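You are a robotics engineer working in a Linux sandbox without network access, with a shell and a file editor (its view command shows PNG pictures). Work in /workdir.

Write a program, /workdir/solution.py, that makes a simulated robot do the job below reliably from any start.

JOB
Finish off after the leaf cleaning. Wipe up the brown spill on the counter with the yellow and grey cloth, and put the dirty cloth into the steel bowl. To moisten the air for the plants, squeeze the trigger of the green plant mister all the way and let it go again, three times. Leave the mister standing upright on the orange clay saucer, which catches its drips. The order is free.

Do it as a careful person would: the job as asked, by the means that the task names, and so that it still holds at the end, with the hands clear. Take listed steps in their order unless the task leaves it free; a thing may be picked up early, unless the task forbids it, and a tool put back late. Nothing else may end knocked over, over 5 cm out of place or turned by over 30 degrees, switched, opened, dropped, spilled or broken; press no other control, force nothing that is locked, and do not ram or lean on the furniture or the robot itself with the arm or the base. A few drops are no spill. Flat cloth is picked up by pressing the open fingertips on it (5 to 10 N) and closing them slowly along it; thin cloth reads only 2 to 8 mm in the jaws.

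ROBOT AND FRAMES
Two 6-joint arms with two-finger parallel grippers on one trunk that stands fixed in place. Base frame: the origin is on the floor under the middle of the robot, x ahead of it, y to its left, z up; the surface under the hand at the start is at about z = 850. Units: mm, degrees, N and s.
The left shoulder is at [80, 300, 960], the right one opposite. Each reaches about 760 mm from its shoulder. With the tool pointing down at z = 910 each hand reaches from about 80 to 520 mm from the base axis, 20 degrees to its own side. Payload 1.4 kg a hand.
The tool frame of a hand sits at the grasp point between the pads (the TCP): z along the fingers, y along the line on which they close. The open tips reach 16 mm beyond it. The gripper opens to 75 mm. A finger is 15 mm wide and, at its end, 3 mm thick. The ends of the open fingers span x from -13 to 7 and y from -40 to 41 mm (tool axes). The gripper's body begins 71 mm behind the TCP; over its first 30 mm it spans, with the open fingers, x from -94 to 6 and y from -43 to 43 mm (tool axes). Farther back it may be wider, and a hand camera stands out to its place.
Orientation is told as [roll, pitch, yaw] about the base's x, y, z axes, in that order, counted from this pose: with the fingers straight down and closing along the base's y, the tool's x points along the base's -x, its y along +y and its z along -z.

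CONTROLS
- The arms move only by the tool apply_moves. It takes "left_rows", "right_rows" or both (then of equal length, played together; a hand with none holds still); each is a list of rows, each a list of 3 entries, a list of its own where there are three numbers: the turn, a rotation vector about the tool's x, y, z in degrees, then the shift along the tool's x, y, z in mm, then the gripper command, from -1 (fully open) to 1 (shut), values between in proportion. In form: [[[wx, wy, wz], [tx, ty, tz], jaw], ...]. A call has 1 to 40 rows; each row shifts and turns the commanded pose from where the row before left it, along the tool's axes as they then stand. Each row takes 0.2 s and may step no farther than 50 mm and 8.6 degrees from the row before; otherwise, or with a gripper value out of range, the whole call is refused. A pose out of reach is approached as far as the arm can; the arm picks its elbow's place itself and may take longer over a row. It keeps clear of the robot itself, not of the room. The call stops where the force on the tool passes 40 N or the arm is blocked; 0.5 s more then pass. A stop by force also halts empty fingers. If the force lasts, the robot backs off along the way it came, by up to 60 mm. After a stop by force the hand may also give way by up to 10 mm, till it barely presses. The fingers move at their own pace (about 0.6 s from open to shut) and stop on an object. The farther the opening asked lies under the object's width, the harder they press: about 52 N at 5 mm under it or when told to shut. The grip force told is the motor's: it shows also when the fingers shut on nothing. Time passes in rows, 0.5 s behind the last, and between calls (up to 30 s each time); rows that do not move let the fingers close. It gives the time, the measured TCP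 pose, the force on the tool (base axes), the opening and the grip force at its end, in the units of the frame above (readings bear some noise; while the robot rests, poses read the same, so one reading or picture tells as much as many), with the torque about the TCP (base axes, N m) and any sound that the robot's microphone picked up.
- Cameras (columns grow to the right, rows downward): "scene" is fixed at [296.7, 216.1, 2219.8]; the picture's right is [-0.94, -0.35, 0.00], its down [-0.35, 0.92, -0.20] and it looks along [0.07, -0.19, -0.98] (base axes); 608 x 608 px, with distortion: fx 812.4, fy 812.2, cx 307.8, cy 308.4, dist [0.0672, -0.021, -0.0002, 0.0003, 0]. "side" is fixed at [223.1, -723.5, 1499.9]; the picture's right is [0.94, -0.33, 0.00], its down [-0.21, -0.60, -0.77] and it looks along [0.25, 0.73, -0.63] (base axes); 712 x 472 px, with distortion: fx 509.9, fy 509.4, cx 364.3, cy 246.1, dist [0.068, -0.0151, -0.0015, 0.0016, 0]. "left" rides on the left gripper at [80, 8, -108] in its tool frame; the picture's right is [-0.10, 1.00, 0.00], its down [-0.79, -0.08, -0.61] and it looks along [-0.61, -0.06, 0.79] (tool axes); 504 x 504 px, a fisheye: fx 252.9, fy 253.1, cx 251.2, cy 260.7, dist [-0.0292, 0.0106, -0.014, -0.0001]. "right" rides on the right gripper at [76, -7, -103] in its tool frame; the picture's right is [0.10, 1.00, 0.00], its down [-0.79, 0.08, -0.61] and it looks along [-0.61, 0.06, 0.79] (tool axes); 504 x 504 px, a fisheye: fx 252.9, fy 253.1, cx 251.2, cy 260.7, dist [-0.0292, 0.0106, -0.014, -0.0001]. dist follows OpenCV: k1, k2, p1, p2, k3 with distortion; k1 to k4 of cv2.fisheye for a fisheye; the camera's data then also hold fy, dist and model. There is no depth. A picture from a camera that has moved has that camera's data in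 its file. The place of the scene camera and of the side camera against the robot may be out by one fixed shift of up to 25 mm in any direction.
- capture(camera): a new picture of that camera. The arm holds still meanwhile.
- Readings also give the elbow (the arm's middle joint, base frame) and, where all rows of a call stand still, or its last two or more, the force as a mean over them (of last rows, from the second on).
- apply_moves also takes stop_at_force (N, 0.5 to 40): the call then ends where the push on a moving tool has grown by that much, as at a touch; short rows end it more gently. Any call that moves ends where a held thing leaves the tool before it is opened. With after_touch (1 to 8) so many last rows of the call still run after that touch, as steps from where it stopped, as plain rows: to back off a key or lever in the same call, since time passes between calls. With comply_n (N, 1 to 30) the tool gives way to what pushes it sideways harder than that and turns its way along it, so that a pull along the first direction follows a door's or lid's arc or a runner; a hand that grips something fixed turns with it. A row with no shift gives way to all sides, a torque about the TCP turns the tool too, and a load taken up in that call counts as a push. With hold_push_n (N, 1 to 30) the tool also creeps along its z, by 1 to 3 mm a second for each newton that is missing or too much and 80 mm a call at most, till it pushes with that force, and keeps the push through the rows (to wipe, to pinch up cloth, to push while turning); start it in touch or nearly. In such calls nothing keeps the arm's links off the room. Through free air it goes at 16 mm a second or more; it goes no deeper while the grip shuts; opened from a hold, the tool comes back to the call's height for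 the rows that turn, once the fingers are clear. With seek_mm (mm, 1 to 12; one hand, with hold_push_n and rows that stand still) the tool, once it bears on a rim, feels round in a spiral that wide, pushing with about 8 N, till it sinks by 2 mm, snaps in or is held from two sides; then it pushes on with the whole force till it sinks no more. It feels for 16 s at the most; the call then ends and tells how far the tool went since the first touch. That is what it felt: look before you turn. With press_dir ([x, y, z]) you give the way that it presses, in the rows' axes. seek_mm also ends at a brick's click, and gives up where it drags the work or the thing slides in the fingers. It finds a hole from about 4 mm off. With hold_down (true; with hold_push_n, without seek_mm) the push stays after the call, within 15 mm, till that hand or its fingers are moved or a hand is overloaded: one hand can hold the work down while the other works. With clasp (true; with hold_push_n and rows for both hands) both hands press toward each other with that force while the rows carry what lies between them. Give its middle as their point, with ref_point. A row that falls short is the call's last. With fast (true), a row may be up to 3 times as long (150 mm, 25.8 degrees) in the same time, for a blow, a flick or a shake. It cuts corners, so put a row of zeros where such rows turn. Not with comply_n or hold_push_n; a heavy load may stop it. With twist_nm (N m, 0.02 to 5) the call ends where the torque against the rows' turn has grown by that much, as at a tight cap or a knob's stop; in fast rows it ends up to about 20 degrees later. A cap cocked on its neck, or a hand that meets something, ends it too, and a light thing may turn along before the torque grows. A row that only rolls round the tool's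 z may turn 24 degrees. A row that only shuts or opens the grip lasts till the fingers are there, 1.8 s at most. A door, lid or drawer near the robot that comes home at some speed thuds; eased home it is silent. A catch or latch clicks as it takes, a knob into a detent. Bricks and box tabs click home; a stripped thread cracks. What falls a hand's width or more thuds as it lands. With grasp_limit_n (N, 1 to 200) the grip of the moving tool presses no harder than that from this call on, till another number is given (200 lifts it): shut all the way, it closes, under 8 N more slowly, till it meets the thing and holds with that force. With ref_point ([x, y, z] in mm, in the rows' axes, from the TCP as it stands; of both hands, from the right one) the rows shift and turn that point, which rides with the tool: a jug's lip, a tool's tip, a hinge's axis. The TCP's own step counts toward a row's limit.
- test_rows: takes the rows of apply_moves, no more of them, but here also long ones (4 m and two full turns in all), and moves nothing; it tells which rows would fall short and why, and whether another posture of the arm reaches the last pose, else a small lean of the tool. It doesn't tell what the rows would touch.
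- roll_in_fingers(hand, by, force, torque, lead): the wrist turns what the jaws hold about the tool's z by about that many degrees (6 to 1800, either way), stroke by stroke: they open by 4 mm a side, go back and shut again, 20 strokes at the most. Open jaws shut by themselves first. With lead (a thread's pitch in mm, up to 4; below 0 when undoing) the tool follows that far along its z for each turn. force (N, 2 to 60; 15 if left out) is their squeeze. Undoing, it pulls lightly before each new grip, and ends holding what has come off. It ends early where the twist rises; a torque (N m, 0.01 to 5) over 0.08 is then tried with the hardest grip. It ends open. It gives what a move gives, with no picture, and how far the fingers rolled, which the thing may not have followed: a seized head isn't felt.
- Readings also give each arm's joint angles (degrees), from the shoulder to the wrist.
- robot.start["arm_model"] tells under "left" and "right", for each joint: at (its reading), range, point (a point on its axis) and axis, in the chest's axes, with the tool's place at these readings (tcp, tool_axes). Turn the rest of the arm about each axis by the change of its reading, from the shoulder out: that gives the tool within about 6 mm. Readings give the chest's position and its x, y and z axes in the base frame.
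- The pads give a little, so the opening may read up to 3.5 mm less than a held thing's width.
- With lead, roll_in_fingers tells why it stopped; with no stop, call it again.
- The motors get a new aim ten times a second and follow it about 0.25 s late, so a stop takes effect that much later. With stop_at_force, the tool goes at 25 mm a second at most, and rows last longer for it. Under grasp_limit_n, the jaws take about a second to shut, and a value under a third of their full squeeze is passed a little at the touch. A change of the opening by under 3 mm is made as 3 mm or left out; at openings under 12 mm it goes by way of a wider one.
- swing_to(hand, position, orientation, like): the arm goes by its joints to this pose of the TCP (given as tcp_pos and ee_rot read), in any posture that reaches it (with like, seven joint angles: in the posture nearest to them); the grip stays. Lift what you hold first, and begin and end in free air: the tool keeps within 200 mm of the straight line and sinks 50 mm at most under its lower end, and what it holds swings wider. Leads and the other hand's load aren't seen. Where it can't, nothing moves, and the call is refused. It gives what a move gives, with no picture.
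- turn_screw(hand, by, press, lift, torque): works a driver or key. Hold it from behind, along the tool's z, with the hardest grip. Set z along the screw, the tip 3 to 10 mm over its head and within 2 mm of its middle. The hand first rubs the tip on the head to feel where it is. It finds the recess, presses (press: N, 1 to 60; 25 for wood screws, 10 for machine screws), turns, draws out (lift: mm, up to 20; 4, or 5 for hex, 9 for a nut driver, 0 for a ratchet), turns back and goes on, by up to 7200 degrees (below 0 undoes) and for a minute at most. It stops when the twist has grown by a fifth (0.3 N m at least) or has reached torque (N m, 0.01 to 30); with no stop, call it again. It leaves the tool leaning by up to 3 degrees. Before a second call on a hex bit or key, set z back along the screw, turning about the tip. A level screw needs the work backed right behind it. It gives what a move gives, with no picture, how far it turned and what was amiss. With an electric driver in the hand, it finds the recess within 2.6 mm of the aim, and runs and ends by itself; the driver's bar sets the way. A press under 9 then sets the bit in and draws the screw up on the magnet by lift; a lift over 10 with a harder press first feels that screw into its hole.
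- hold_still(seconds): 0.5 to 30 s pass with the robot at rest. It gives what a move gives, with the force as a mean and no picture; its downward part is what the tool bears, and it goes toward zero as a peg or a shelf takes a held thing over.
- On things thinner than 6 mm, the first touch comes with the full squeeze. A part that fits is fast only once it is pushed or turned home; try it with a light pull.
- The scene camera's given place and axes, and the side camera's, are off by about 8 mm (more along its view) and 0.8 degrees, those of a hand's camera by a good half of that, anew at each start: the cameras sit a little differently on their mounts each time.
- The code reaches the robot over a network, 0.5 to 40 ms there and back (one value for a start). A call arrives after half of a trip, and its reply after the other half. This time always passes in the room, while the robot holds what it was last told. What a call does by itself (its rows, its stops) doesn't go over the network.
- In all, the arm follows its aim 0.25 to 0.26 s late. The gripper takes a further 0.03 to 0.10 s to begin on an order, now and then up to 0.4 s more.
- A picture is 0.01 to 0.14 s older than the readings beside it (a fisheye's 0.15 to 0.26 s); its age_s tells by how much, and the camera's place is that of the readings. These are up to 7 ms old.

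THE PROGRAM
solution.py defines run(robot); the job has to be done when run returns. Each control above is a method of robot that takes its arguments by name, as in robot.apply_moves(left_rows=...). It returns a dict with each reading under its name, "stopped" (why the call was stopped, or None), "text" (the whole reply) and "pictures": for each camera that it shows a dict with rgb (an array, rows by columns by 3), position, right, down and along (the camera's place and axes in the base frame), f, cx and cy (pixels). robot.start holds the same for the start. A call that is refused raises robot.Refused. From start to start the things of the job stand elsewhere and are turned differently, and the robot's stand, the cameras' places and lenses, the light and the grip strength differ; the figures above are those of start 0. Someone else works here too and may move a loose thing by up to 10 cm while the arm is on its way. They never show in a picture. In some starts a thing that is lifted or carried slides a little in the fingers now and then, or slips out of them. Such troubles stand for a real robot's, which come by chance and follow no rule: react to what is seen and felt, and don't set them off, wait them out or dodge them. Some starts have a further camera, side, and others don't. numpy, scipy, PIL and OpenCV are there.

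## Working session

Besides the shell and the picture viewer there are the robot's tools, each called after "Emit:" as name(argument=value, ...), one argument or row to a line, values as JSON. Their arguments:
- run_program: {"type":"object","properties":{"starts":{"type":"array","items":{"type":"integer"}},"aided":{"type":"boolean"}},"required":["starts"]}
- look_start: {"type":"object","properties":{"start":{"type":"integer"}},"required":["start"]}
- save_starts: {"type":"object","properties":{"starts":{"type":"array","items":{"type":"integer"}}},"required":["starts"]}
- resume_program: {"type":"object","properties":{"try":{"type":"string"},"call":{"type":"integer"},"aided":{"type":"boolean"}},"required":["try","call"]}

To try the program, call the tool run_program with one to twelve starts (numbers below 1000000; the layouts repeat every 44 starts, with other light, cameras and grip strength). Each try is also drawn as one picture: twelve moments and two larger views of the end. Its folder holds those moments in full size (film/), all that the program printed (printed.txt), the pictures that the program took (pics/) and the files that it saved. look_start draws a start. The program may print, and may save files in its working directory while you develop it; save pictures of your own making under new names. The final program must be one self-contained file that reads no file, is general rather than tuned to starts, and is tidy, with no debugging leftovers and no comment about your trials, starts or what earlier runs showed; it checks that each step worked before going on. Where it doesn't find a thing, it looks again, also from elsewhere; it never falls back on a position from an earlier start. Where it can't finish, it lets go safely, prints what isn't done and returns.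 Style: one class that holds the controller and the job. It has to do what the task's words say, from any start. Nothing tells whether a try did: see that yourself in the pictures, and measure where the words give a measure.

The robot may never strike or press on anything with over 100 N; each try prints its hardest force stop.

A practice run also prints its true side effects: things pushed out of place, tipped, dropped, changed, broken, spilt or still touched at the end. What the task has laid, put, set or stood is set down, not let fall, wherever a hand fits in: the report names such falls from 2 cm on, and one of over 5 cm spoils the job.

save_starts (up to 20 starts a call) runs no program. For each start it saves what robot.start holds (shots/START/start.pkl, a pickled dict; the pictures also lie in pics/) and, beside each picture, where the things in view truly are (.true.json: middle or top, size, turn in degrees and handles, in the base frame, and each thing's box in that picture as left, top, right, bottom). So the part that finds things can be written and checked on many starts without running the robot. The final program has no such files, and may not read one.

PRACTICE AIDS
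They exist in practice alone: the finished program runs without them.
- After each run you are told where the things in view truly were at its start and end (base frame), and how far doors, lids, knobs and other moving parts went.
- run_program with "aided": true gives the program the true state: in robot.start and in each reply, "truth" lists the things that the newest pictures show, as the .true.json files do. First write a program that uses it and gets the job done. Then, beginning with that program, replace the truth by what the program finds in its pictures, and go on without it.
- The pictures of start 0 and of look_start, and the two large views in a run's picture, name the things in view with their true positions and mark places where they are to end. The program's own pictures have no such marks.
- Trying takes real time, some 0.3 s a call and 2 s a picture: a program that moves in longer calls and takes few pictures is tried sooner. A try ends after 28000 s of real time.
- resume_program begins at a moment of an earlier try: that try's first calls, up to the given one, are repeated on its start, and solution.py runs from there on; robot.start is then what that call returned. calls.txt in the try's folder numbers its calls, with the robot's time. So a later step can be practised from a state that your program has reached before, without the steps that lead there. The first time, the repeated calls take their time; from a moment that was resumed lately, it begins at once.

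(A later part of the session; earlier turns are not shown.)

```bash
cd /workdir && cat src/60_mister.py
```

```text
    # --------------------------------------------------------------- the mister

    def sight_mister(self, hand, search):
        """The mister's pose as the hand's camera shows it near its last known place, or None."""
        pic = self.look(hand)
        green = self.greenness(pic['rgb'])
        body, label, head = self.mister_parts()
        guess = self.mister
        if search:
            evidence = np.clip(green / np.percentile(pic['rgb'][..., 1], 80) / 0.06 - 1.3, -1, 1).astype(np.float32)
            ahead = self.unit((guess[0] - pic['position']) * LEVEL)
            ways = np.array([np.cross(UP, ahead), UP])
            for reach, depths in ((70, (-40, -20, 0, 20, 40)), (12, (-10, 0, 10))):
                guess = max((self.match_model(pic, [(None, label), (evidence, body)], (guess[0] + depth * ahead, guess[1]),
                                              ways, reach) for depth in depths), key=lambda match: match[0])[2]
        position, axes = self.pose(hand)
        hidden = [part @ axes.T + position for part in sum(self.finger_parts(self.readings[hand + '_opening']), [])]
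        middle = np.array([0, 0, 150.0])
        layers = [(green, [part - middle for part in body]), (None, [part - middle for part in label + head])]
        (origin, axes), share, strength = self.fit_model(
            pic, layers, (guess[0] + guess[1] @ middle, guess[1]), [15, 15, 15, 5, 5, 3], [16, 10, 6, 3, 2], hidden)
        self.dbg = (pic, share, strength, (origin - axes @ middle, axes), hidden)
        return (origin - axes @ middle, axes) if share > 0.6 and axes[2, 2] > 0.97 else None

    def grip_on(self, mister, yaw, place, back=0.0):
        """Tool pose for a level grip; place is toward the nozzle, over the foot and past the mister's axis."""
        foot, axes = mister
        tool = axes @ self.attitude(0, -90, yaw)
        return foot + axes @ [place[0], 0, place[1]] + (place[2] - back) * tool[:, 2], tool

    def choose_grip(self, hand, mister, place):
        """The merit and the yaw against the mister of this hand's best grip."""
        def merit(yaw, skew):
            way = [self.grip_on(mister, yaw, place, back) for back in (STAND_OFF, 0)]
            return self.ease(hand, way, with_mister=False) - 0.7 * abs(skew)

        return max((merit(side + skew, skew), side + skew) for side in (-90, 90) for skew in (-12, -6, 0, 6, 12))

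    @staticmethod
    def collar(mister):
        return mister[0] + 160 * mister[1][:, 2]

    def adopt(self, hand, seen):
        """Set the hand's frame by the mister, which it sees where it is known to stand."""
        shift = self.collar(self.mister) - self.collar(seen)
        self.shift_frame(hand, shift)
        self.mister = seen[0] + shift, seen[1]

    def approach_mister(self, hand, yaw, place, opening):
        """Bring the fingers to just before the mister; tells whether it was found there."""
        self.opening[hand] = FULL_OPENING
        self.travel(hand, self.grip_on(self.mister, yaw, place, STAND_OFF))
        self.survey('mister', 'bowl', 'saucer')
        if np.linalg.norm(self.grip_on(self.mister, yaw, place, STAND_OFF)[0] - self.pose(hand)[0]) > 45:
            return False
        seen = self.sight_mister(hand, search=True)
        if seen is None or np.linalg.norm(self.collar(seen) - self.collar(self.mister)) > 70:
            return False
        self.adopt(hand, seen)
        self.opening[hand] = opening
        for back in (62, 32):
            way = [self.grip_on(self.mister, yaw, place, rest) for rest in (back, 0)]
            if self.ease(hand, way, with_mister=False) < 6:
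                return False
            self.settle(hand, way[0], within=2.5, tries=3, step=20)
            seen = self.sight_mister(hand, search=True)
            if seen is None or np.linalg.norm(self.collar(seen) - self.collar(self.mister)) > 18:
                return False
            self.adopt(hand, seen)
        return True

    def enclose_mister(self, hand, yaw, place):
        """Set the fingers on both sides of the collar, their sloping upper edge at the height of the trigger's knee."""
        for attempt in range(6):
            position = self.pose(hand)[0]
            foot, axes = self.mister
            goal = self.grip_on(self.mister, yaw, place)
            sink, aside, deeper = (position - goal[0]) @ goal[1]
            if abs(aside) < 3.5 and abs(sink) < 5 and abs(deeper) < 6 and abs(0.83 * deeper - sink) < 2.5 + 0.3 * attempt:
                return True
            if deeper < -15:
                self.settle(hand, self.grip_on(self.mister, yaw, place, 12), within=2, tries=3, step=10)
            self.settle(hand, goal, within=1.5, tries=2, step=8)
            seen = self.sight_mister(hand, search=False)
            if seen is None:
                return False
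            self.mister = seen
        return False

    def withdraw(self, hand):
        """Draw the fingers back from the mister."""
        position, axes = self.pose(hand)
        self.move(hand, *self.way_out((position, axes)), step=15)

    def way_out(self, pose):
        position, axes = pose
        ahead = self.unit(axes[:, 2] * LEVEL)
        return [(position - 15 * ahead, axes), (position - 45 * ahead + 20 * UP, axes), (position - 75 * ahead + 70 * UP, axes)]

    def squeeze(self, hand):
        """Pull the trigger and let it go; tells whether it went all the way."""
        reply = self.set_opening(hand, 30, rows=4, rest=4)
        full = 'click' in reply['text'] or (44 < reply[hand + '_opening'] < 53 and reply[hand + '_gripper_force'] > 15)
        self.set_opening(hand, FULL_OPENING, rows=3, rest=3)
        return full

    def mist(self):
        for _ in range(7):
            self.survey('mister', 'bowl', 'saucer')
            (merit, yaw), hand = max(((self.choose_grip(each, self.mister, TRIGGER_GRIP), each) for each in (LEFT, RIGHT)),
                                     key=lambda choice: choice[0][0] + 15 * (choice[1] == LEFT))
            if merit < 0:
                raise Unfinished('the trigger is out of reach')
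            self.park(self.other(hand))
            if not self.approach_mister(hand, yaw, TRIGGER_GRIP, FULL_OPENING):
                self.back_away(hand)
                continue
            while self.squeezes < SQUEEZES and self.enclose_mister(hand, yaw, TRIGGER_GRIP) and self.squeeze(hand):
                self.squeezes += 1
                seen = self.sight_mister(hand, search=True)
                if seen is None:
                    break
                self.mister = seen
            self.withdraw(hand)
            if self.squeezes == SQUEEZES:
                return
        raise Unfinished(f'the trigger was squeezed only {self.squeezes} times')

    def back_away(self, hand):
        if np.linalg.norm(self.pose(hand)[0] - self.collar(self.mister)) < 90:
            self.withdraw(hand)

    def held_at(self, hold, foot, yaw):
        """Tool pose that has the held mister upright with its foot there; hold is its pose in the tool frame."""
        tool = self.attitude(0, -90, yaw)
        upright = np.cross(tool @ hold[1][:, 2], self.vertical)
        tool = self.turn(np.degrees(upright)) @ tool
        return foot + 160 * UP - tool @ self.collar(hold), tool

    def set_down_choices(self, hand, hold, foot):
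        """Merit and yaw of the ways to stand the held mister there and draw back, best first."""
        choices = []
        for yaw in self.bearing(hand, foot) + np.arange(-72, 73, 6):
            pose = self.held_at(hold, foot, yaw)
            way = [(pose[0] + CARRY_HEIGHT * UP, pose[1]), pose, *self.way_out(pose)]
            choices.append((self.ease(hand, way, with_mister=False), yaw))
        now = self.yaw_of(self.pose(hand)[1])
        choices = [min(group, key=lambda choice: 0.05 * abs(choice[1] - now) - choice[0])
                   for group in (choices[first:first + 5] for first in range(0, len(choices), 5))]
        return [choice for choice in sorted(choices, reverse=True) if choice[0] >= max(choices)[0] - 20]

    def carry_way(self, hand, hold, foot, yaws):
        """The best low way to above this foot: its merit and its poses."""
        position, axes = self.pose(hand)
        start, start_yaw = (position + axes @ self.collar(hold)) * LEVEL, self.yaw_of(axes)
        height = (COUNTER + CARRY_HEIGHT) * UP
        goal = foot * LEVEL
        away = self.unit(((start + goal) / 2 - self.bowl) * LEVEL)
        ways = []
        for (merit, yaw), bulge, turned in itertools.product(yaws, (0, 30, 60, 90), (0.5, 1, 0)):
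            feet = [start, (start + goal) / 2 + bulge * away, goal]
            way = [self.held_at(hold, place + height, heading)
                   for place, heading in zip(feet, (start_yaw, start_yaw + turned * (yaw - start_yaw), yaw))]
            passing = min(np.linalg.norm((pose[0] - self.bowl)[:2]) for pose in self.between(way, 20)) - BOWL_RADIUS - 40
            merit = min(merit, passing, self.ease(hand, way, with_mister=False))
            ways.append((merit - 0.03 * bulge - abs(turned - 0.5) - 0.03 * abs(yaw - start_yaw), way[1:]))
        return max(ways, key=lambda way: way[0])

    def gripping(self, hand):
        return 22 < self.readings[hand + '_opening'] < 34

    def check_hold(self, hand, hold):
        """The mister's pose in the tool frame as it is now."""
        position, axes = self.pose(hand)
        self.mister = position + axes @ hold[0], axes @ hold[1]
        seen = self.sight_mister(hand, search=True)
        return hold if seen is None else (axes.T @ (seen[0] - position), axes.T @ seen[1])

    def bear(self, hand, weight, pose, step=12):
        self.load[hand] = weight
        return self.move(hand, pose, step=step)

    def lift_mister(self, hand):
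        """Shut the fingers on the collar and take the weight; returns the mister's pose in the tool frame, or None."""
        self.set_opening(hand, 0, rows=5, rest=3)
        seen = self.sight_mister(hand, search=False) if self.gripping(hand) else None
        if seen is None:
            return None
        position, axes = self.pose(hand)
        self.vertical = seen[1][:, 2]
        self.bear(hand, MISTER_WEIGHT, (position, axes))
        self.settle(hand, (position + CARRY_HEIGHT * UP, axes), within=3, tries=3, step=12)
        return axes.T @ (seen[0] - position), axes.T @ seen[1]

    def stand_mister(self, hand, hold, foot):
        """Lower the mister till it bears on something; returns how much too high it stands."""
        goal = self.held_at(hold, foot, self.yaw_of(self.pose(hand)[1]))
        self.settle(hand, (goal[0] + 6 * UP, goal[1]), within=3, tries=2, step=8)
        self.trim[hand][:] = 0
        self.bear(hand, 0.0, goal, step=7)
        return self.pose(hand)[0][2] - goal[0][2]

    def let_go_mister(self, hand):
        self.trim[hand][:] = 0
        self.bear(hand, 0.0, self.pose(hand), step=8)
        self.set_opening(hand, self.readings[hand + '_opening'] - 5)
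        self.set_opening(hand, COLLAR_OPENING, rows=4, rest=2)
        self.withdraw(hand)

    def carry_mister(self, hand, hold, foot=None, yaw=None):
        """Carry the held mister low to the saucer, or to the given foot and yaw, and stand it there."""
        to_saucer = foot is None
        for _ in range(6):
            hold = self.check_hold(hand, hold)
            if not self.gripping(hand):
                return
            if to_saucer:
                pic = self.look('scene')
                self.refresh(pic, 'saucer', 'bowl')
                self.place_by_head(hand, pic)
                foot = self.saucer + SAUCER_FLOOR * UP
                foot = foot - 4 * self.unit((foot - self.base[hand]) * LEVEL)
            if np.linalg.norm((self.collar(self.mister) - foot)[:2]) < 6:
                break
            yaws = self.set_down_choices(hand, hold, foot) if to_saucer else [(30, yaw)]
            merit, way = self.carry_way(hand, hold, foot, yaws)
            if merit < -5:
                foot = self.collar(self.mister) * LEVEL + COUNTER * UP
                break
            if np.linalg.norm(way[1][0] - self.pose(hand)[0]) > 60:
                self.move(hand, way[0], (way[1][0] + 50 * self.unit(way[0][0] - way[1][0]), way[1][1]), step=20)
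            if self.gripping(hand):
                self.settle(hand, way[1], within=3, tries=3, step=15)
        if self.gripping(hand):
            print('   too high by', self.stand_mister(hand, hold, foot))

    def place_by_head(self, hand, pic):
        """Set the hand's frame by the held mister's head, where this picture from above shows it."""
        axes = self.turn(np.degrees(np.arctan2(self.mister[1][1, 0], self.mister[1][0, 0])) * UP)
        foot = self.collar(self.mister) - 160 * UP
        _, share, pose = self.match_mister(pic, (foot, axes), 12, head_only=True)
        print('   head', '%.2f' % share, pose[0] - foot)
        if share > 0.4:
            self.shift_frame(hand, pose[0] - foot)
            self.mister = self.mister[0] + pose[0] - foot, self.mister[1]

    def staging_place(self, hand, hold):
        """Where and at what yaw this hand can stand the mister so that the other one reaches it."""
        choices = []
        for x, y, yaw in itertools.product(range(560, 720, 30), range(-120, 130, 30), range(-45, 46, 15)):
            foot = np.array([x, y, COUNTER])
            free = min(np.linalg.norm(foot - self.saucer) - SAUCER_RADIUS, np.linalg.norm(foot - self.bowl) - BOWL_RADIUS,
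                       np.linalg.norm(self.cloth - foot[:2], axis=1).min() - 25,
                       np.linalg.norm(PLAN[self.spill] - foot[:2], axis=1).min()) - 45
            way = np.linalg.norm((foot - self.mister[0])[:2])
            pose = self.held_at(hold, foot, yaw)
            if free < 10 or self.joints(hand, pose)[2] < 5:
                continue
            merit = min(free, self.ease(hand, [pose, *self.way_out(pose)], with_mister=False),
                        self.choose_grip(self.other(hand), (foot, pose[1] @ hold[1]), COLLAR_GRIP)[0])
            choices.append((merit - 0.03 * way - 0.05 * abs(yaw), foot, yaw))
        if not choices:
            raise Unfinished('there is no place to hand the mister over')
        return max(choices, key=lambda choice: choice[0])[1:]

    def on_saucer(self):
        return np.linalg.norm((self.mister[0] - self.saucer)[:2]) < 17

    def place_mister(self):
        for _ in range(9):
            self.survey('mister', 'bowl', 'saucer')
            if self.on_saucer():
                return
            tool = self.grip_on((np.zeros(3), np.eye(3)), -90, COLLAR_GRIP)
            hold, self.vertical = (-tool[0] @ tool[1], tool[1].T), UP
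            hand = max((RIGHT, LEFT), key=lambda each: self.set_down_choices(each, hold, self.saucer)[0][0])
            merit, yaw = self.choose_grip(hand, self.mister, COLLAR_GRIP)
            staging = ()
            if merit < 12 and self.choose_grip(self.other(hand), self.mister, COLLAR_GRIP)[0] > merit:
                hand = self.other(hand)
                merit, yaw = self.choose_grip(hand, self.mister, COLLAR_GRIP)
                tool = self.grip_on((np.zeros(3), np.eye(3)), yaw, COLLAR_GRIP)
                staging = self.staging_place(hand, (-tool[0] @ tool[1], tool[1].T))
            if merit < 0:
                raise Unfinished('the mister is out of reach')
            self.park(self.other(hand))
            if not self.approach_mister(hand, yaw, COLLAR_GRIP, COLLAR_OPENING):
                self.back_away(hand)
                continue
            hold = self.lift_mister(hand) if self.enclose_mister(hand, yaw, COLLAR_GRIP) else None
            if hold is not None:
                self.carry_mister(hand, hold, *staging)
            self.let_go_mister(hand)
            self.park(hand)
        raise Unfinished('the mister is not on the saucer')
```

```bash
cd /workdir && cat src/70_cloth.py dev/e.py dev/dbg.py dev/b.sh
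```

```text
    # ---------------------------------------------------------------- the cloth

    def cloth_middle(self):
        return np.r_[self.cloth.mean(0), COUNTER]

    def choose_pinch(self, hand, middle, tilts=(10, 20, 30, 35), near=None):
        """Merit, tilt and yaw of the best pinch there: closing along the cloth's length, and at a yaw near that one."""
        short = np.linalg.eigh(np.cov(self.cloth.T))[1][:, 0]
        across = np.degrees(np.arctan2(short[1], short[0]))
        choices = []
        for tilt, yaw in itertools.product(tilts, self.bearing(hand, middle) + np.arange(-90, 91, 10)):
            way = [self.tool_pose(middle + height * UP, tilt, yaw) for height in (CLOTH_HOVER, CLOTH_TOUCH)]
            skew = abs((yaw - across + 90) % 180 - 90)
            cost = 0.1 * skew + 0.1 * tilt + (0 if near is None else 0.1 * abs(yaw - near))
            choices.append((self.ease(hand, way) - cost, tilt, yaw))
        return max(choices)

    def pinch_cloth(self, hand, **wishes):
        """Press the open fingertips on the cloth's middle and shut them; returns the pose there, or None."""
        self.opening[hand] = FULL_OPENING
        for _ in range(4):
            middle = self.cloth_middle()
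            merit, tilt, yaw = self.choose_pinch(hand, middle, **wishes)
            if merit < -5:
                return None
            self.travel(hand, self.tool_pose(middle + CLOTH_HOVER * UP, tilt, yaw))
            self.refresh(self.look('scene'), 'bowl')
            if self.refresh(self.look(hand), 'cloth'):
                return None
            print('   cloth by hand', self.cloth_middle() - middle, len(self.cloth), merit, tilt, yaw)
            if np.linalg.norm(self.cloth_middle() - middle) < 30:
                break
        position, axes = self.tool_pose(self.cloth_middle() + CLOTH_TOUCH * UP, tilt, yaw)
        self.settle(hand, (position + 25 * UP, axes), within=4, tries=2, step=20)
        self.bear(hand, -PINCH_FORCE / 2, (position, axes), step=7)
        position[2] = self.pose(hand)[0][2]
        self.bear(hand, -PINCH_FORCE, (position, axes), step=7)
        print('   pressed', self.pose(hand)[0] - position, position, self.readings[hand + '_wrist_force'])
        self.set_opening(hand, 0, rows=12, rest=2)
        print('   pinched', self.readings[hand + '_opening'], self.pose(hand)[0] - position)
        if self.holding_cloth(hand):
            return position, axes
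        self.let_go_cloth(hand)
        return None

    def holding_cloth(self, hand):
        return self.readings[hand + '_opening'] > 1.2

    def let_go_cloth(self, hand, rise=CLOTH_HOVER):
        self.trim[hand][:] = 0
        position, axes = self.pose(hand)
        self.bear(hand, 0.0, (position, axes))
        self.set_opening(hand, 50, rows=4, rest=1)
        self.move(hand, (np.r_[position[:2], max(position[2], COUNTER + rise)], axes), step=20)

    def plan_wipe(self, hand):
        """Tilt, yaw and the far ends of three strokes that take the cloth over the whole spill."""
        points = np.c_[PLAN[self.spill], np.full(self.spill.sum(), COUNTER + CLOTH_TOUCH)]
        middle = (points.min(0) + points.max(0)) / 2
        way = middle - self.cloth_middle() if self.wipe_yaw is None else None
        plans = []
        for tilt, yaw in itertools.product((25, 35), range(-120, -29, 10) if hand == LEFT else range(30, 121, 10)):
            ahead, aside = self.turn(yaw * UP).T[:2]
            far = ((points - middle) @ ahead).max()
            ends, lacking = [], 0
            for lane in (0, -25, 25):
                for short in range(0, 121, 10):
                    end = middle + lane * aside + (far - short) * ahead
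                    if self.ease(hand, [self.tool_pose(end, tilt, yaw)]) >= 22:
                        break
                ends.append(end)
                lacking += short / 3
            start = middle - 130 * ahead
            merit = self.ease(hand, [self.tool_pose(start, tilt, yaw)]) - 0.5 * lacking - 0.5 * abs(abs(yaw) - 90)
            plans.append((merit, tilt, yaw, start, ends))
        return max(plans, key=lambda plan: plan[0])

    def drag(self, hand, height, tilt, yaw, *places):
        """Slide the pinched cloth through these places; tells whether it is still held."""
        self.move(hand, *(self.tool_pose([*place[:2], height], tilt, yaw) for place in places), step=20)
        return self.holding_cloth(hand)

    def spill_left(self, pic):
        """How many square mm of the spill's place look brown, and how many are hidden."""
        brown = self.brownness(pic)
        place = ndimage.binary_dilation(self.spill, iterations=4)
        around = ndimage.binary_dilation(self.spill, iterations=16) & ~place & np.isfinite(brown)
        level = np.median(brown[around]) if around.any() else 0.0
        seen = ndimage.binary_erosion(np.isfinite(brown), iterations=2)
        return ((brown > level + 0.035) & seen & place).sum() * PLAN_STEP ** 2, (self.spill & ~seen).sum() * PLAN_STEP ** 2

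    def bowl_way(self, hand):
        """The best way down into the bowl: its merit and its poses."""
        ways = []
        bearing = self.bearing(hand, self.bowl)
        for tilt, shift, low in itertools.product((0, 8, 16, 24, 32), range(-20, 41, 10), (38, 50, 62, 80)):
            place = self.bowl + self.turn(bearing * UP) @ [shift, 0, 0]
            way = [self.tool_pose(self.bowl + CLOTH_CLEAR * UP, 70, bearing), self.tool_pose(place + 200 * UP, 42, bearing),
                   self.tool_pose(place + 130 * UP, max(tilt, 15), bearing), self.tool_pose(place + low * UP, tilt, bearing)]
            ways.append((self.ease(hand, way[-1:], enough=20) - 0.25 * low - 0.05 * abs(shift), way))
        ways = sorted(ways, key=lambda way: -way[0])[:12]
        return max(((merit + self.ease(hand, way, enough=18), way) for merit, way in ways), key=lambda way: way[0])

def run(robot):
    S=Spy(robot); J=LeafCareFinish(S); J.wipe_yaw=None
    trace(J,S,'pinch_cloth plan_wipe spill_left bowl_way'.split())
    def cl(): c=S.T['microfibre cloth']; print('   true cloth',c['centre'],c.get('corners'))
    try:
        J.park(LEFT); J.park(RIGHT); J.survey('cloth','spill','bowl','saucer','mister')
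        J.shift_frame(LEFT,(J.mister[0]-S.T['plant mister']['centre'])*LEVEL)
        h=LEFT; merit,tilt,yaw,start,ends=J.plan_wipe(h); print(ends)
        P,R=J.pinch_cloth(h,tilts=(tilt,),near=yaw); J.look('side'); J.look(h)
        J.bear(h,-WIPE_FORCE,(P,R)); a=J.turn(yaw*UP)[:,0]
        for e in ends:
            J.drag(h,P[2],tilt,yaw,start,e); print('end',J.pose(h)[0]-e,J.turn_vector(J.pose(h)[1]@J.attitude(0,-tilt,yaw).T),J.readings[h+'_opening']); J.look('side'); cl()
            J.drag(h,P[2],tilt,yaw,start-50*a); J.spill_left(J.look('scene'))
        J.drag(h,P[2],tilt,yaw,start); J.let_go_cloth(h); J.park(h); J.survey('cloth'); cl()
        h=RIGHT; P,R=J.pinch_cloth(h); yaw=J.yaw_of(R)
        J.bear(h,0.3,(P+40*UP,R)); J.move(h,J.tool_pose(P*LEVEL+(COUNTER+CLOTH_CLEAR)*UP,75,yaw),step=25); J.look('side'); cl(); print(J.readings[h+'_opening'])
        m,way=J.bowl_way(h); J.move(h,way[0],step=25); J.look('side'); J.look('scene'); J.move(h,*way[1:],step=20); J.look('side'); cl(); print(J.pose(h)[0]-way[-1][0],way[-1][0]-J.bowl)
        J.let_go_cloth(h); J.park(h); J.look('scene'); cl()
    finally: S.save()

import pickle
np.set_printoptions(precision=1,suppress=True,linewidth=200)
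class Spy:
    def __init__(s,robot):
        s.r=robot; s.start=robot.start; s.Refused=robot.Refused; s.T={}; s.n=0; s.k=0; s.tr(robot.start); s.log=[]
    def tr(s,r):
        for t in r.get('truth',[]): s.T[t['name']]=t
    def __getattr__(s,k):
        f=getattr(s.r,k)
        def g(**kw):
            r=f(**kw); s.n+=1; s.tr(r); s.log.append((k,kw,r))
            extra=[l[:100] for l in r.get('text','').split('\n') if l.startswith(('heard','stopped')) or 'out of reach' in l]
            if extra or r.get('stopped'): print('   #%d'%s.n,r.get('stopped'),extra)
            return r
        return g
    def mis(s):
        m=s.T['plant mister']; return 'true %s tilt %s trig %s'%(m['centre'],m['tilt'],s.T['trigger of the mister']['now'])
    def save(s): pickle.dump(s.log,open('log.pkl','wb'))
def draw(J,name):
    pic,share,strength,(o,A),hidden=J.dbg; G,Lb,W=J.mister_parts(); S=2
    im=cv2.resize(pic['rgb'][:,:,::-1],None,fx=S,fy=S,interpolation=cv2.INTER_CUBIC)
    for parts,oth,O,B,col in ((G+Lb+W,[(p-o)@A for p in hidden],o,A,(0,0,255)),(hidden[:4],[],np.zeros(3),np.eye(3),(255,255,0))):
        pts,_=J.silhouette((pic['position']-O)@B,parts,oth,2.5)
        for u in J.project(pic,pts@B.T+O): cv2.circle(im,tuple(((u+.5)*S*8-4).astype(int)),6,col,-1,cv2.LINE_AA,3)
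    cv2.imwrite('fit_%s.png'%name,im[:800,250:750])
def trace(J,S,names):
    def fmt(v):
        if isinstance(v,tuple) and len(v)==2 and getattr(v[1],'shape',0)==(3,3): return '%s/%s'%(v[0],J.turn_vector(v[1]))
        if isinstance(v,(tuple,list)): return '('+' '.join(fmt(x) for x in v[:4])+')'
        if isinstance(v,(float,np.floating)): return '%.1f'%v
        if isinstance(v,dict): return '.'
        if isinstance(v,np.ndarray) and v.size>9: return 'arr'
        return str(v)
    for n in names:
        def wrap(n,f):
            def g(*a,**k):
                r=f(*a,**k)
                if n=='sight_mister':
                    S.k+=1; draw(J,'%02d'%S.k); P,R=J.pose(a[0]); o,A=J.dbg[3]
                    print('#%d'%S.n,'fit',S.k,a[0][0],'%.2f'%J.dbg[1],'foot',o,'rot',J.turn_vector(A@J.turn(-90*UP)),'TCP',A.T@(P-o),'op',J.readings[a[0]+'_opening'],S.mis() if S.T else '')
                else: print('#%d'%S.n,n,*[fmt(x) for x in a if isinstance(x,str)],'->',fmt(r))
                return r
            return g
        setattr(J,n,wrap(n,getattr(J,n)))
#!/bin/sh
cd /workdir; cat src/[0-8]*.py dev/dbg.py ${1:-dev/e.py} > solution.py; python -m py_compile solution.py
```

```bash
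cd /workdir && cat dev/core.py dev/tab.py dev/scn.py dev/all.py dev/show.py dev/fits.py; python dev/tab.py; ls runs runs/012_start6; cat runs/012_start6/printed.txt; cat runs/011_start20/printed.txt
```

```text
import sys,glob; sys.path.insert(0,'/workdir/dev')
from mont import *; from tab import truth
exec(''.join(open(f).read() for f in sorted(glob.glob('/workdir/src/*.py'))))
np.set_printoptions(precision=1,suppress=True,linewidth=200)
def overlay(J,pic,parts,pose,others=(),S=2,im=None,col=(0,0,255)):
    if im is None: im=cv2.resize(pic['rgb'][:,:,::-1],None,fx=S,fy=S,interpolation=cv2.INTER_CUBIC)
    o,A=pose; pts,_=J.silhouette((pic['position']-o)@A,parts,[(p-o)@A for p in others],2.0)
    for u in J.project(pic,pts@A.T+o): cv2.circle(im,tuple(((u+.5)*S*8-4).astype(int)),5,col,-1,cv2.LINE_AA,3)
    return im
import json,glob,pickle,numpy as np
def truth(i):
    T={}
    for f in sorted(glob.glob(f'/workdir/shots/{i}/pics/*.true.json')):
        for t in json.load(open(f))['things']: T.setdefault(t['name'],t)
    return T
if __name__=='__main__':
  for i in range(44):
    try: s=pickle.load(open(f'/workdir/shots/{i}/start.pkl','rb'))
    except: continue
    T=truth(i)
    f=lambda v:' '.join('%4d'%x for x in v)
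    m=T['plant mister']
    print('%2d'%i,'cl',f(T['microfibre cloth']['centre'][:2]),'bowl',f(T['steel mixing bowl']['centre'][:2]),'mis',f(m['centre']),m['yaw'],'sau',f(T['plant saucer']['centre'][:2]),'L',f(s['left_tcp_pos']),'R',f(s['right_tcp_pos']),'side' in s['pictures'], f(s['pictures']['scene']['position']),int(s['pictures']['scene']['f']),s['pictures']['left']['rgb'].shape[0],int(s['pictures']['left']['f']))
exec(open('/workdir/dev/core.py').read())
import time
J=LeafCareFinish.__new__(LeafCareFinish)
for i in range(44):
    s=load(i); T=truth(i); p=s['pictures']['scene']; t=time.time()
    sa=J.find_saucer(p); b=J.find_bowl(p); t1=time.time(); m=J.find_mister(p); t2=time.time(); c=J.find_cloth(p)
    d=lambda v,n:(v[:2]-T[n]['centre'][:2]) if v is not None else np.array([999.,999])
    em=d(m[0] if m else None,'plant mister')
    print(i,'mis',em,'%.2f'%J.dbg,J.turn_vector(m[1])[2].round() if m else None,'sau',d(sa,'plant saucer')-em,'bowl',d(b,'steel mixing bowl')-em,'cl',d(c.mean(0),'microfibre cloth')-em,len(c),'%.1f %.1f'%(t1-t,t2-t1))
import cv2,glob,sys
sys.path.insert(0,'/workdir/dev'); from mont import mont
# all.py run [cols] [size] [filter-regex]
import re
fs=sorted(glob.glob('/workdir/runs/'+sys.argv[1]+'*/pics/*.png'))
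a=sys.argv[2:]; cols=int(a[0]) if a else 4; S=int(a[1]) if len(a)>1 else 440; rx=a[2] if len(a)>2 else '.'
ims=[]
for f in fs:
    n=f.split('/')[-1][:-4]
    if n.startswith('000') or not re.search(rx,n): continue
    im=cv2.imread(f); s=S/im.shape[0]; im=cv2.resize(im,None,fx=s,fy=s,interpolation=cv2.INTER_AREA); x=(im.shape[1]-S)//2; im=im[:,x:x+S].copy()
    cv2.putText(im,n,(5,20),0,0.6,(0,0,255),2); ims.append(im)
cv2.imwrite('/workdir/dev/m.png',mont(ims,cols))
import sys,glob,cv2,numpy as np
sys.path.insert(0,'/workdir/dev')
from mont import mont
# show.py rundir cam [cols] [first] [last] [scale]
d=glob.glob('/workdir/runs/'+sys.argv[1]+'*')[0]
fs=sorted(glob.glob(d+'/pics/*'+sys.argv[2]+'.png'))
a=sys.argv[3:]
cols=int(a[0]) if a else 3
if len(a)>2: fs=fs[int(a[1]):int(a[2])]
sc=float(a[3]) if len(a)>3 else 1
ims=[]
for f in fs:
    im=cv2.resize(cv2.imread(f),None,fx=sc,fy=sc,interpolation=cv2.INTER_CUBIC if sc>1 else cv2.INTER_AREA); cv2.putText(im,f.split('/')[-1][:-4],(5,20),0,0.6,(0,0,255),2); ims.append(im)
cv2.imwrite('/workdir/dev/m.png',mont(ims,cols))
import cv2,glob,sys
sys.path.insert(0,'/workdir/dev'); from mont import mont
# fits.py RUN idx,idx.. [scale] [cols]
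d=glob.glob('/workdir/runs/'+sys.argv[1]+'*')[0]; sc=float(sys.argv[3]) if len(sys.argv)>3 else 0.7
ims=[]
for k in sys.argv[2].split(','):
    im=cv2.resize(cv2.imread(glob.glob(d+'/**/fit_%02d.png'%int(k),recursive=True)[0]),None,fx=sc,fy=sc,interpolation=cv2.INTER_AREA); cv2.putText(im,k,(5,25),0,0.8,(0,0,255),2); ims.append(im)
cv2.imwrite('/workdir/dev/m.png',mont(ims,int(sys.argv[4]) if len(sys.argv)>4 else len(ims)))
 0 cl  457  240 bowl  418 -163 mis  660   90  931 -90.0 sau  722  -90 L  396  302  884 R  378 -408  885 True  296  216 2219 812 504 252
 1 cl  457  190 bowl  422 -210 mis  660   40  931 -90.0 sau  782 -128 L  398  297  886 R  388 -221  885 True  376  -50 1936 569 504 252
 2 cl  457  140 bowl  431 -269 mis  660  -10  931 -90.0 sau  810 -165 L  305  300 1033 R  236 -462 1033 True  197  -34 1920 564 504 252
 3 cl  457  190 bowl  450 -220 mis  660   40  931 -90.0 sau  756 -255 L  305  300 1032 R  237 -461 1033 True  366 -198 1951 506 504 252
 4 cl  457  190 bowl  418 -194 mis  660   40  931 -90.0 sau  743 -140 L  399  297  886 R  379 -408  885 True  238  164 1858 612 504 252
 5 cl  457  140 bowl  419 -259 mis  660  -10  931 -90.0 sau  725 -223 L  305  300 1032 R  235 -461 1033 True  405  125 1937 567 504 252
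 6 cl  457  140 bowl  443 -239 mis  660  -10  931 -90.0 sau  785 -216 L  305  300 1033 R  234 -460 1034 True  285 -341 2289 778 504 252
 7 cl  457  190 bowl  417 -207 mis  660   40  931 -90.0 sau  741 -194 L  396  297  888 R  387 -221  887 True  352  261 1897 589 504 252
 8 cl  457  190 bowl  412 -197 mis  660   40  931 -90.0 sau  732 -234 L  399  300  885 R  378 -407  885 True  404  -67 1970 537 504 252
 9 cl  457  190 bowl  452 -197 mis  660   40  931 -90.0 sau  804 -106 L  398  299  885 R  378 -406  883 True  296 -151 1888 605 504 252
10 cl  457  140 bowl  465 -271 mis  660  -10  931 -90.0 sau  793 -214 L  306  303 1033 R  237 -460 1034 True  403 -216 1964 491 504 252
11 cl  457   90 bowl  464 -286 mis  660  -60  931 -90.0 sau  811 -171 L  306  299 1033 R  236 -462 1034 True  380  151 1942 534 504 252
12 cl  457   90 bowl  450 -320 mis  660  -60  931 -90.0 sau  812 -182 L  305  299 1033 R  238 -463 1034 True  415  -65 1973 476 504 252
13 cl  457  140 bowl  453 -245 mis  660  -10  931 -90.0 sau  723 -169 L  305  300 1033 R  236 -463 1034 True  292 -157 1936 588 504 252
14 cl  457  190 bowl  402 -201 mis  660   40  931 -90.0 sau  655 -154 L  397  299  883 R  378 -409  884 True  417 -112 1904 612 504 252
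15 cl  457   90 bowl  462 -311 mis  660  -60  931 -90.0 sau  819 -245 L  305  302 1033 R  237 -463 1034 True  516  191 2315 812 504 252
16 cl  457  190 bowl  425 -195 mis  660   40  931 -90.0 sau  797  -94 L  397  302  884 R  378 -407  883 True  403 -275 1889 571 504 252
17 cl  457  190 bowl  423 -198 mis  660   40  931 -90.0 sau  788 -163 L  398  297  885 R  377 -410  885 True  415 -122 1945 510 504 252
18 cl  457   90 bowl  477 -295 mis  660  -60  931 -90.0 sau  830 -190 L  305  302 1033 R  238 -460 1033 True  304  -24 1963 554 504 252
19 cl  457  190 bowl  450 -220 mis  660   40  931 -90.0 sau  773 -150 L  306  299 1033 R  236 -462 1034 True  377 -211 1957 531 504 252
20 cl  457  140 bowl  521 -265 mis  660  -10  931 -90.0 sau  772 -268 L  397  303  886 R  293 -378  884 True  103  -29 2275 812 504 252
21 cl  457  190 bowl  450 -220 mis  660   40  931 -90.0 sau  761 -150 L  309  301 1032 R  237 -460 1033 True  419   49 1961 619 504 252
22 cl  457  190 bowl  420 -221 mis  660   40  931 -90.0 sau  724 -244 L  397  299  885 R  387 -222  885 True  232  136 1938 596 504 252
23 cl  457  140 bowl  487 -277 mis  660  -10  931 -90.0 sau  739 -268 L  306  302 1032 R  237 -463 1034 True  267 -273 1918 566 504 252
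24 cl  457  190 bowl  475 -212 mis  660   40  931 -90.0 sau  792 -167 L  398  302  887 R  377 -411  885 True  265  -49 1899 613 504 252
25 cl  457  190 bowl  450 -220 mis  660   40  931 -90.0 sau  708 -228 L  306  300 1032 R  243 -465 1033 True  151 -149 1874 631 504 252
26 cl  457  190 bowl  400 -216 mis  660   40  931 -90.0 sau  800 -143 L  398  297  886 R  386 -219  885 True  238  360 2228 812 504 252
27 cl  457  140 bowl  471 -267 mis  660  -10  931 -90.0 sau  827 -197 L  303  302 1032 R  235 -459 1034 True  293  270 2272 812 504 252
28 cl  457  190 bowl  450 -220 mis  660   40  931 -90.0 sau  695 -241 L  305  300 1033 R  238 -461 1033 True  211   24 1905 564 504 252
29 cl  457  190 bowl  414 -218 mis  660   40  931 -90.0 sau  670 -141 L  397  302  885 R  388 -221  884 True  255  -32 1897 686 504 252
30 cl  457  190 bowl  408 -206 mis  660   40  931 -90.0 sau  718 -217 L  398  302  890 R  393 -222  888 True  243  254 2285 812 504 252
31 cl  457   90 bowl  450 -320 mis  660  -60  931 -90.0 sau  832 -219 L  309  299 1033 R  238 -462 1034 True  393 -113 1980 559 504 252
32 cl  457  190 bowl  418 -215 mis  660   40  931 -90.0 sau  748 -248 L  399  302  887 R  387 -220  886 True  368 -104 1980 523 504 252
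33 cl  457  190 bowl  538 -197 mis  660   40  931 -90.0 sau  817 -205 L  398  299  886 R  307 -298  884 True  467  229 1961 681 504 252
34 cl  457  240 bowl  501 -170 mis  660   90  931 -90.0 sau  788  -55 L  396  300  886 R  379 -410  885 True  322  -87 1900 619 504 252
35 cl  507  240 bowl  511 -161 mis  710   90  931 -90.0 sau  783 -198 L  398  299  884 R  302 -297  884 True  423 -197 1943 584 504 252
36 cl  457  240 bowl  509 -156 mis  660   90  931 -90.0 sau  793 -109 L  399  300  885 R  305 -302  884 True  170  -47 2233 812 504 252
37 cl  457  140 bowl  513 -261 mis  660  -10  931 -90.0 sau  778 -254 L  396  299  885 R  292 -378  884 True  393  -43 1966 568 504 252
38 cl  457   90 bowl  546 -319 mis  660  -60  931 -90.0 sau  826 -244 L  397  302  885 R  306 -300  884 True  107  -86 2260 812 504 252
39 cl  457  190 bowl  450 -220 mis  660   40  931 -90.0 sau  821 -206 L  305  299 1032 R  237 -461 1033 True  405 -168 1979 444 504 252
40 cl  457  190 bowl  468 -205 mis  660   40  931 -90.0 sau  794 -148 L  397  299  887 R  380 -410  886 True  409 -182 1930 476 504 252
41 cl  507  190 bowl  526 -189 mis  710   40  931 -90.0 sau  827 -181 L  396  302  885 R  303 -301  885 True  290   16 1923 620 504 252
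42 cl  507  240 bowl  509 -160 mis  710   90  931 -90.0 sau  794 -164 L  396  302  885 R  306 -298  884 True  441    3 1954 671 504 252
43 cl  457  190 bowl  433 -204 mis  660   40  931 -90.0 sau  820 -137 L  394  299  891 R  378 -407  885 True  327   24 1919 479 504 252
runs:
004_start0
005_start15
006_start0
007_start0
008_start5
009_start5
010_start20
011_start20
012_start6

runs/012_start6:
calls.txt
film
film.png
log.pkl
pics
printed.txt
solution.py
#3 plan_wipe left -> (15.0 35 -90 [447.5  80.  870. ])
[array([447.5, -57.5, 870. ]), array([422.5, -57.5, 870. ]), array([472.5, -57.5, 870. ])]
   cloth by hand [-2.9  3.7  0. ] 4801 25.65782290368841 35 -90.2994222792436
   pressed [-2.3  0.3 -0.8] [467.8 150.7 869.6] [-4.2, 2.0, 7.9]
   pinched 7.9 [ 1.5 -2.1 -0.7]
#10 pinch_cloth left -> [467.8 150.7 869.6]/[107.6 107.  -33.9]
end [3.7 5.4 0.8] [ 0.7 -0.7  0.5] 7.9
   true cloth [440.0, -40.0, 861.0] [[560.0, -96.0, 853.0], [506.0, 55.0, 859.0], [370.0, 38.0, 865.0], [321.0, -85.0, 854.0]]
#17 spill_left -> (0.0 0.0)
end [4.7 5.  0.9] [ 0.6 -1.2  0.8] 7.9
   true cloth [416.0, -41.0, 861.0] [[539.0, -93.0, 853.0], [480.0, 55.0, 859.0], [339.0, 34.0, 863.0], [304.0, -93.0, 854.0]]
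#21 spill_left -> (0.0 0.0)
end [2.3 6.3 0.7] [ 0.9 -0.1  0.5] 7.9
   true cloth [463.0, -38.0, 861.0] [[580.0, -95.0, 853.0], [532.0, 54.0, 858.0], [401.0, 43.0, 867.0], [340.0, -73.0, 854.0]]
#25 spill_left -> (0.0 0.0)
   true cloth [441.0, 89.0, 858.0] [[572.0, 31.0, 853.0], [537.0, 187.0, 857.0], [314.0, 145.0, 857.0], [319.0, 14.0, 854.0]]
   cloth by hand [-8.7 -3.3  0. ] 4259 24.79456708420558 35 86.42447783731373
   pressed [-1.5 -2.3 -1.5] [445.8  91.4 869.8] [-3.1, -3.5, 8.5]
   pinched 10.8 [ 0.3  1.9 -2.3]
#39 pinch_cloth right -> [445.8  91.4 869.8]/[-103.5  110.2   32.6]
   true cloth [426.0, 125.0, 1117.0] [[510.0, 170.0, 1122.0], [384.0, 189.0, 1106.0], [367.0, 86.0, 1089.0], [445.0, 53.0, 1078.0]]
10.6
#42 bowl_way right -> (28.5 ([ 451.2 -248.8 1160. ]/[ -8.3 109.8   5.8] [ 451.2 -248.8 1050. ]/[-10.4 137.7   4. ] [ 451.2 -248.8  980. ]/[-12.4 164.6   1.6] [ 451.2 -248.8  888. ]/[  13.5 -179.5   -0. ]))
   true cloth [424.0, -242.0, 880.0] [[488.0, -229.0, 898.0], [379.0, -175.0, 896.0], [383.0, -297.0, 891.0], [485.0, -267.0, 881.0]]
[2.8 0.5 7.7] [ 0.  0. 38.]
   #51 None ['right hand out of reach, approached as far as the arm can: row 2 (row 2: joint 4 at its end (1 is at']
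   true cloth [428.0, -244.0, 885.0] [[502.0, -241.0, 904.0], [384.0, -170.0, 896.0], [381.0, -298.0, 890.0], [481.0, -287.0, 875.0]]
#6 choose_grip left -> (30.0 -90)
#6 choose_grip right -> (30.0 -90)
#9 fit 1 l 0.95 foot [661.1 -17.  857.3] rot [-1.9 -2.  -1.5] TCP [  5.9 101.9 152.5] op 74.9 true [660.0, -10.0, 931.0] tilt 0 trig -0.0
#12 fit 2 l 0.95 foot [661.2 -14.6 857. ] rot [-1.8 -1.5 -1.5] TCP [ 14.1  62.3 153. ] op 74.9 true [660.0, -10.0, 931.0] tilt 0 trig -0.0
#14 fit 3 l 1.00 foot [663.6 -14.9 860.1] rot [-1.9 -1.9 -1.1] TCP [ 17.7  31.6 150.3] op 74.9 true [660.0, -10.0, 931.0] tilt 0 trig -0.0
#14 approach_mister left -> True
#18 fit 4 l 0.96 foot [663.  -16.  859.2] rot [-1.9 -2.1  0.1] TCP [ 17.5  -2.7 153.1] op 74.9 true [661.0, -12.0, 931.0] tilt 0 trig -0.0
#18 enclose_mister left -> True
   #19 None ['heard: click']
#20 squeeze left -> True
#21 fit 5 l 0.90 foot [662.5 -10.7 858.8] rot [-1.8 -2.   0.7] TCP [ 14.   -4.2 153.2] op 74.9 true [660.0, -6.0, 931.0] tilt 0 trig -0.0
#21 enclose_mister left -> True
   #22 None ['heard: click']
#23 squeeze left -> True
#24 fit 6 l 0.90 foot [662.1  -8.2 858.6] rot [-1.7 -2.1  1.2] TCP [ 11.8  -5.4 152.9] op 74.9 true [660.0, -4.0, 931.0] tilt 0 trig -0.0
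#27 fit 7 l 0.94 foot [660.6 -10.2 859.5] rot [-2.  -1.5  5.7] TCP [ 20.   -4.8 149.8] op 74.9 true [660.0, -4.0, 931.0] tilt 0 trig -0.0
#27 enclose_mister left -> True
   #28 None ['heard: click']
#29 squeeze left -> True
#30 fit 8 l 0.99 foot [660.4  -3.6 859.5] rot [-1.8 -1.4  9. ] TCP [ 13.   -3.7 147.9] op 74.9 true [660.0, 3.0, 931.0] tilt 0 trig -0.0
#32 on_saucer -> False
#32 choose_grip right -> (30.0 -90)
#36 fit 9 r 0.96 foot [657.9  14.6 866.9] rot [ 2.5 -3.  11.4] TCP [ -2.6 111.2 146.1] op 74.9 true [660.0, 3.0, 931.0] tilt 0 trig -0.0
#38 fit 10 r 0.98 foot [662.3  11.3 867.4] rot [ 2.6 -3.  10.1] TCP [  2.3  63.3 155.7] op 46.0 true [660.0, 3.0, 931.0] tilt 0 trig -0.0
#42 fit 11 r 0.93 foot [660.1  10.8 866.6] rot [ 2.5 -3.4 10.3] TCP [  0.3  26.4 154.4] op 46.0 true [660.0, 3.0, 931.0] tilt 0 trig -0.0
#42 approach_mister right -> True
#46 fit 12 r 0.95 foot [663.    7.7 866.9] rot [ 2.5 -4.2 10. ] TCP [  2.9  -2.6 151.9] op 46.0 true [661.0, 2.0, 931.0] tilt 0 trig -0.0
#46 enclose_mister right -> True
#48 fit 13 r 1.00 foot [662.8   7.5 867.4] rot [ 1.5 -3.9 11.3] TCP [  0.1  -2.3 151.6] op 28.5 true [661.0, 3.0, 931.0] tilt 1 trig -0.0
#51 lift_mister right -> [151.6  -2.8  -0.2]/[-71.  -68.7  68.8]
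#52 fit 14 r 1.00 foot [663.5   7.  912.4] rot [ 1.4 -3.9 11.6] TCP [  0.1  -2.  151.6] op 28.5 true [661.0, 3.0, 974.0] tilt 1 trig -0.0
   head 0.19 [ 7.1 -5.2  0. ]
#53 carry_way right -> (13.6 ([ 759.3  -98.3 1060.7]/[-33.7  81.7  35.3] [ 764.4 -267.9 1060.7]/[-33.7  81.7  35.3]))
#58 fit 15 r 0.98 foot [ 773.4 -266.3  907.9] rot [ 0.3 -4.2 46.2] TCP [  0.2  -2.5 151.9] op 28.5 true [771.0, -266.0, 974.0] tilt 1 trig -0.0
   head -0.12 [ 1.7 -5.3  0. ]
   too high by -6.343585333295778
#66 let_go_mister right -> None
#68 on_saucer -> True
{'left': array([ 12.9, -10.5,   0. ]), 'right': array([ 19.9, -10.3,   0. ])} [4.  3.9 0. ]
RESULT [-2.  5. 75.] true [770.0, -263.0, 939.0] tilt 0 trig -0.0
```

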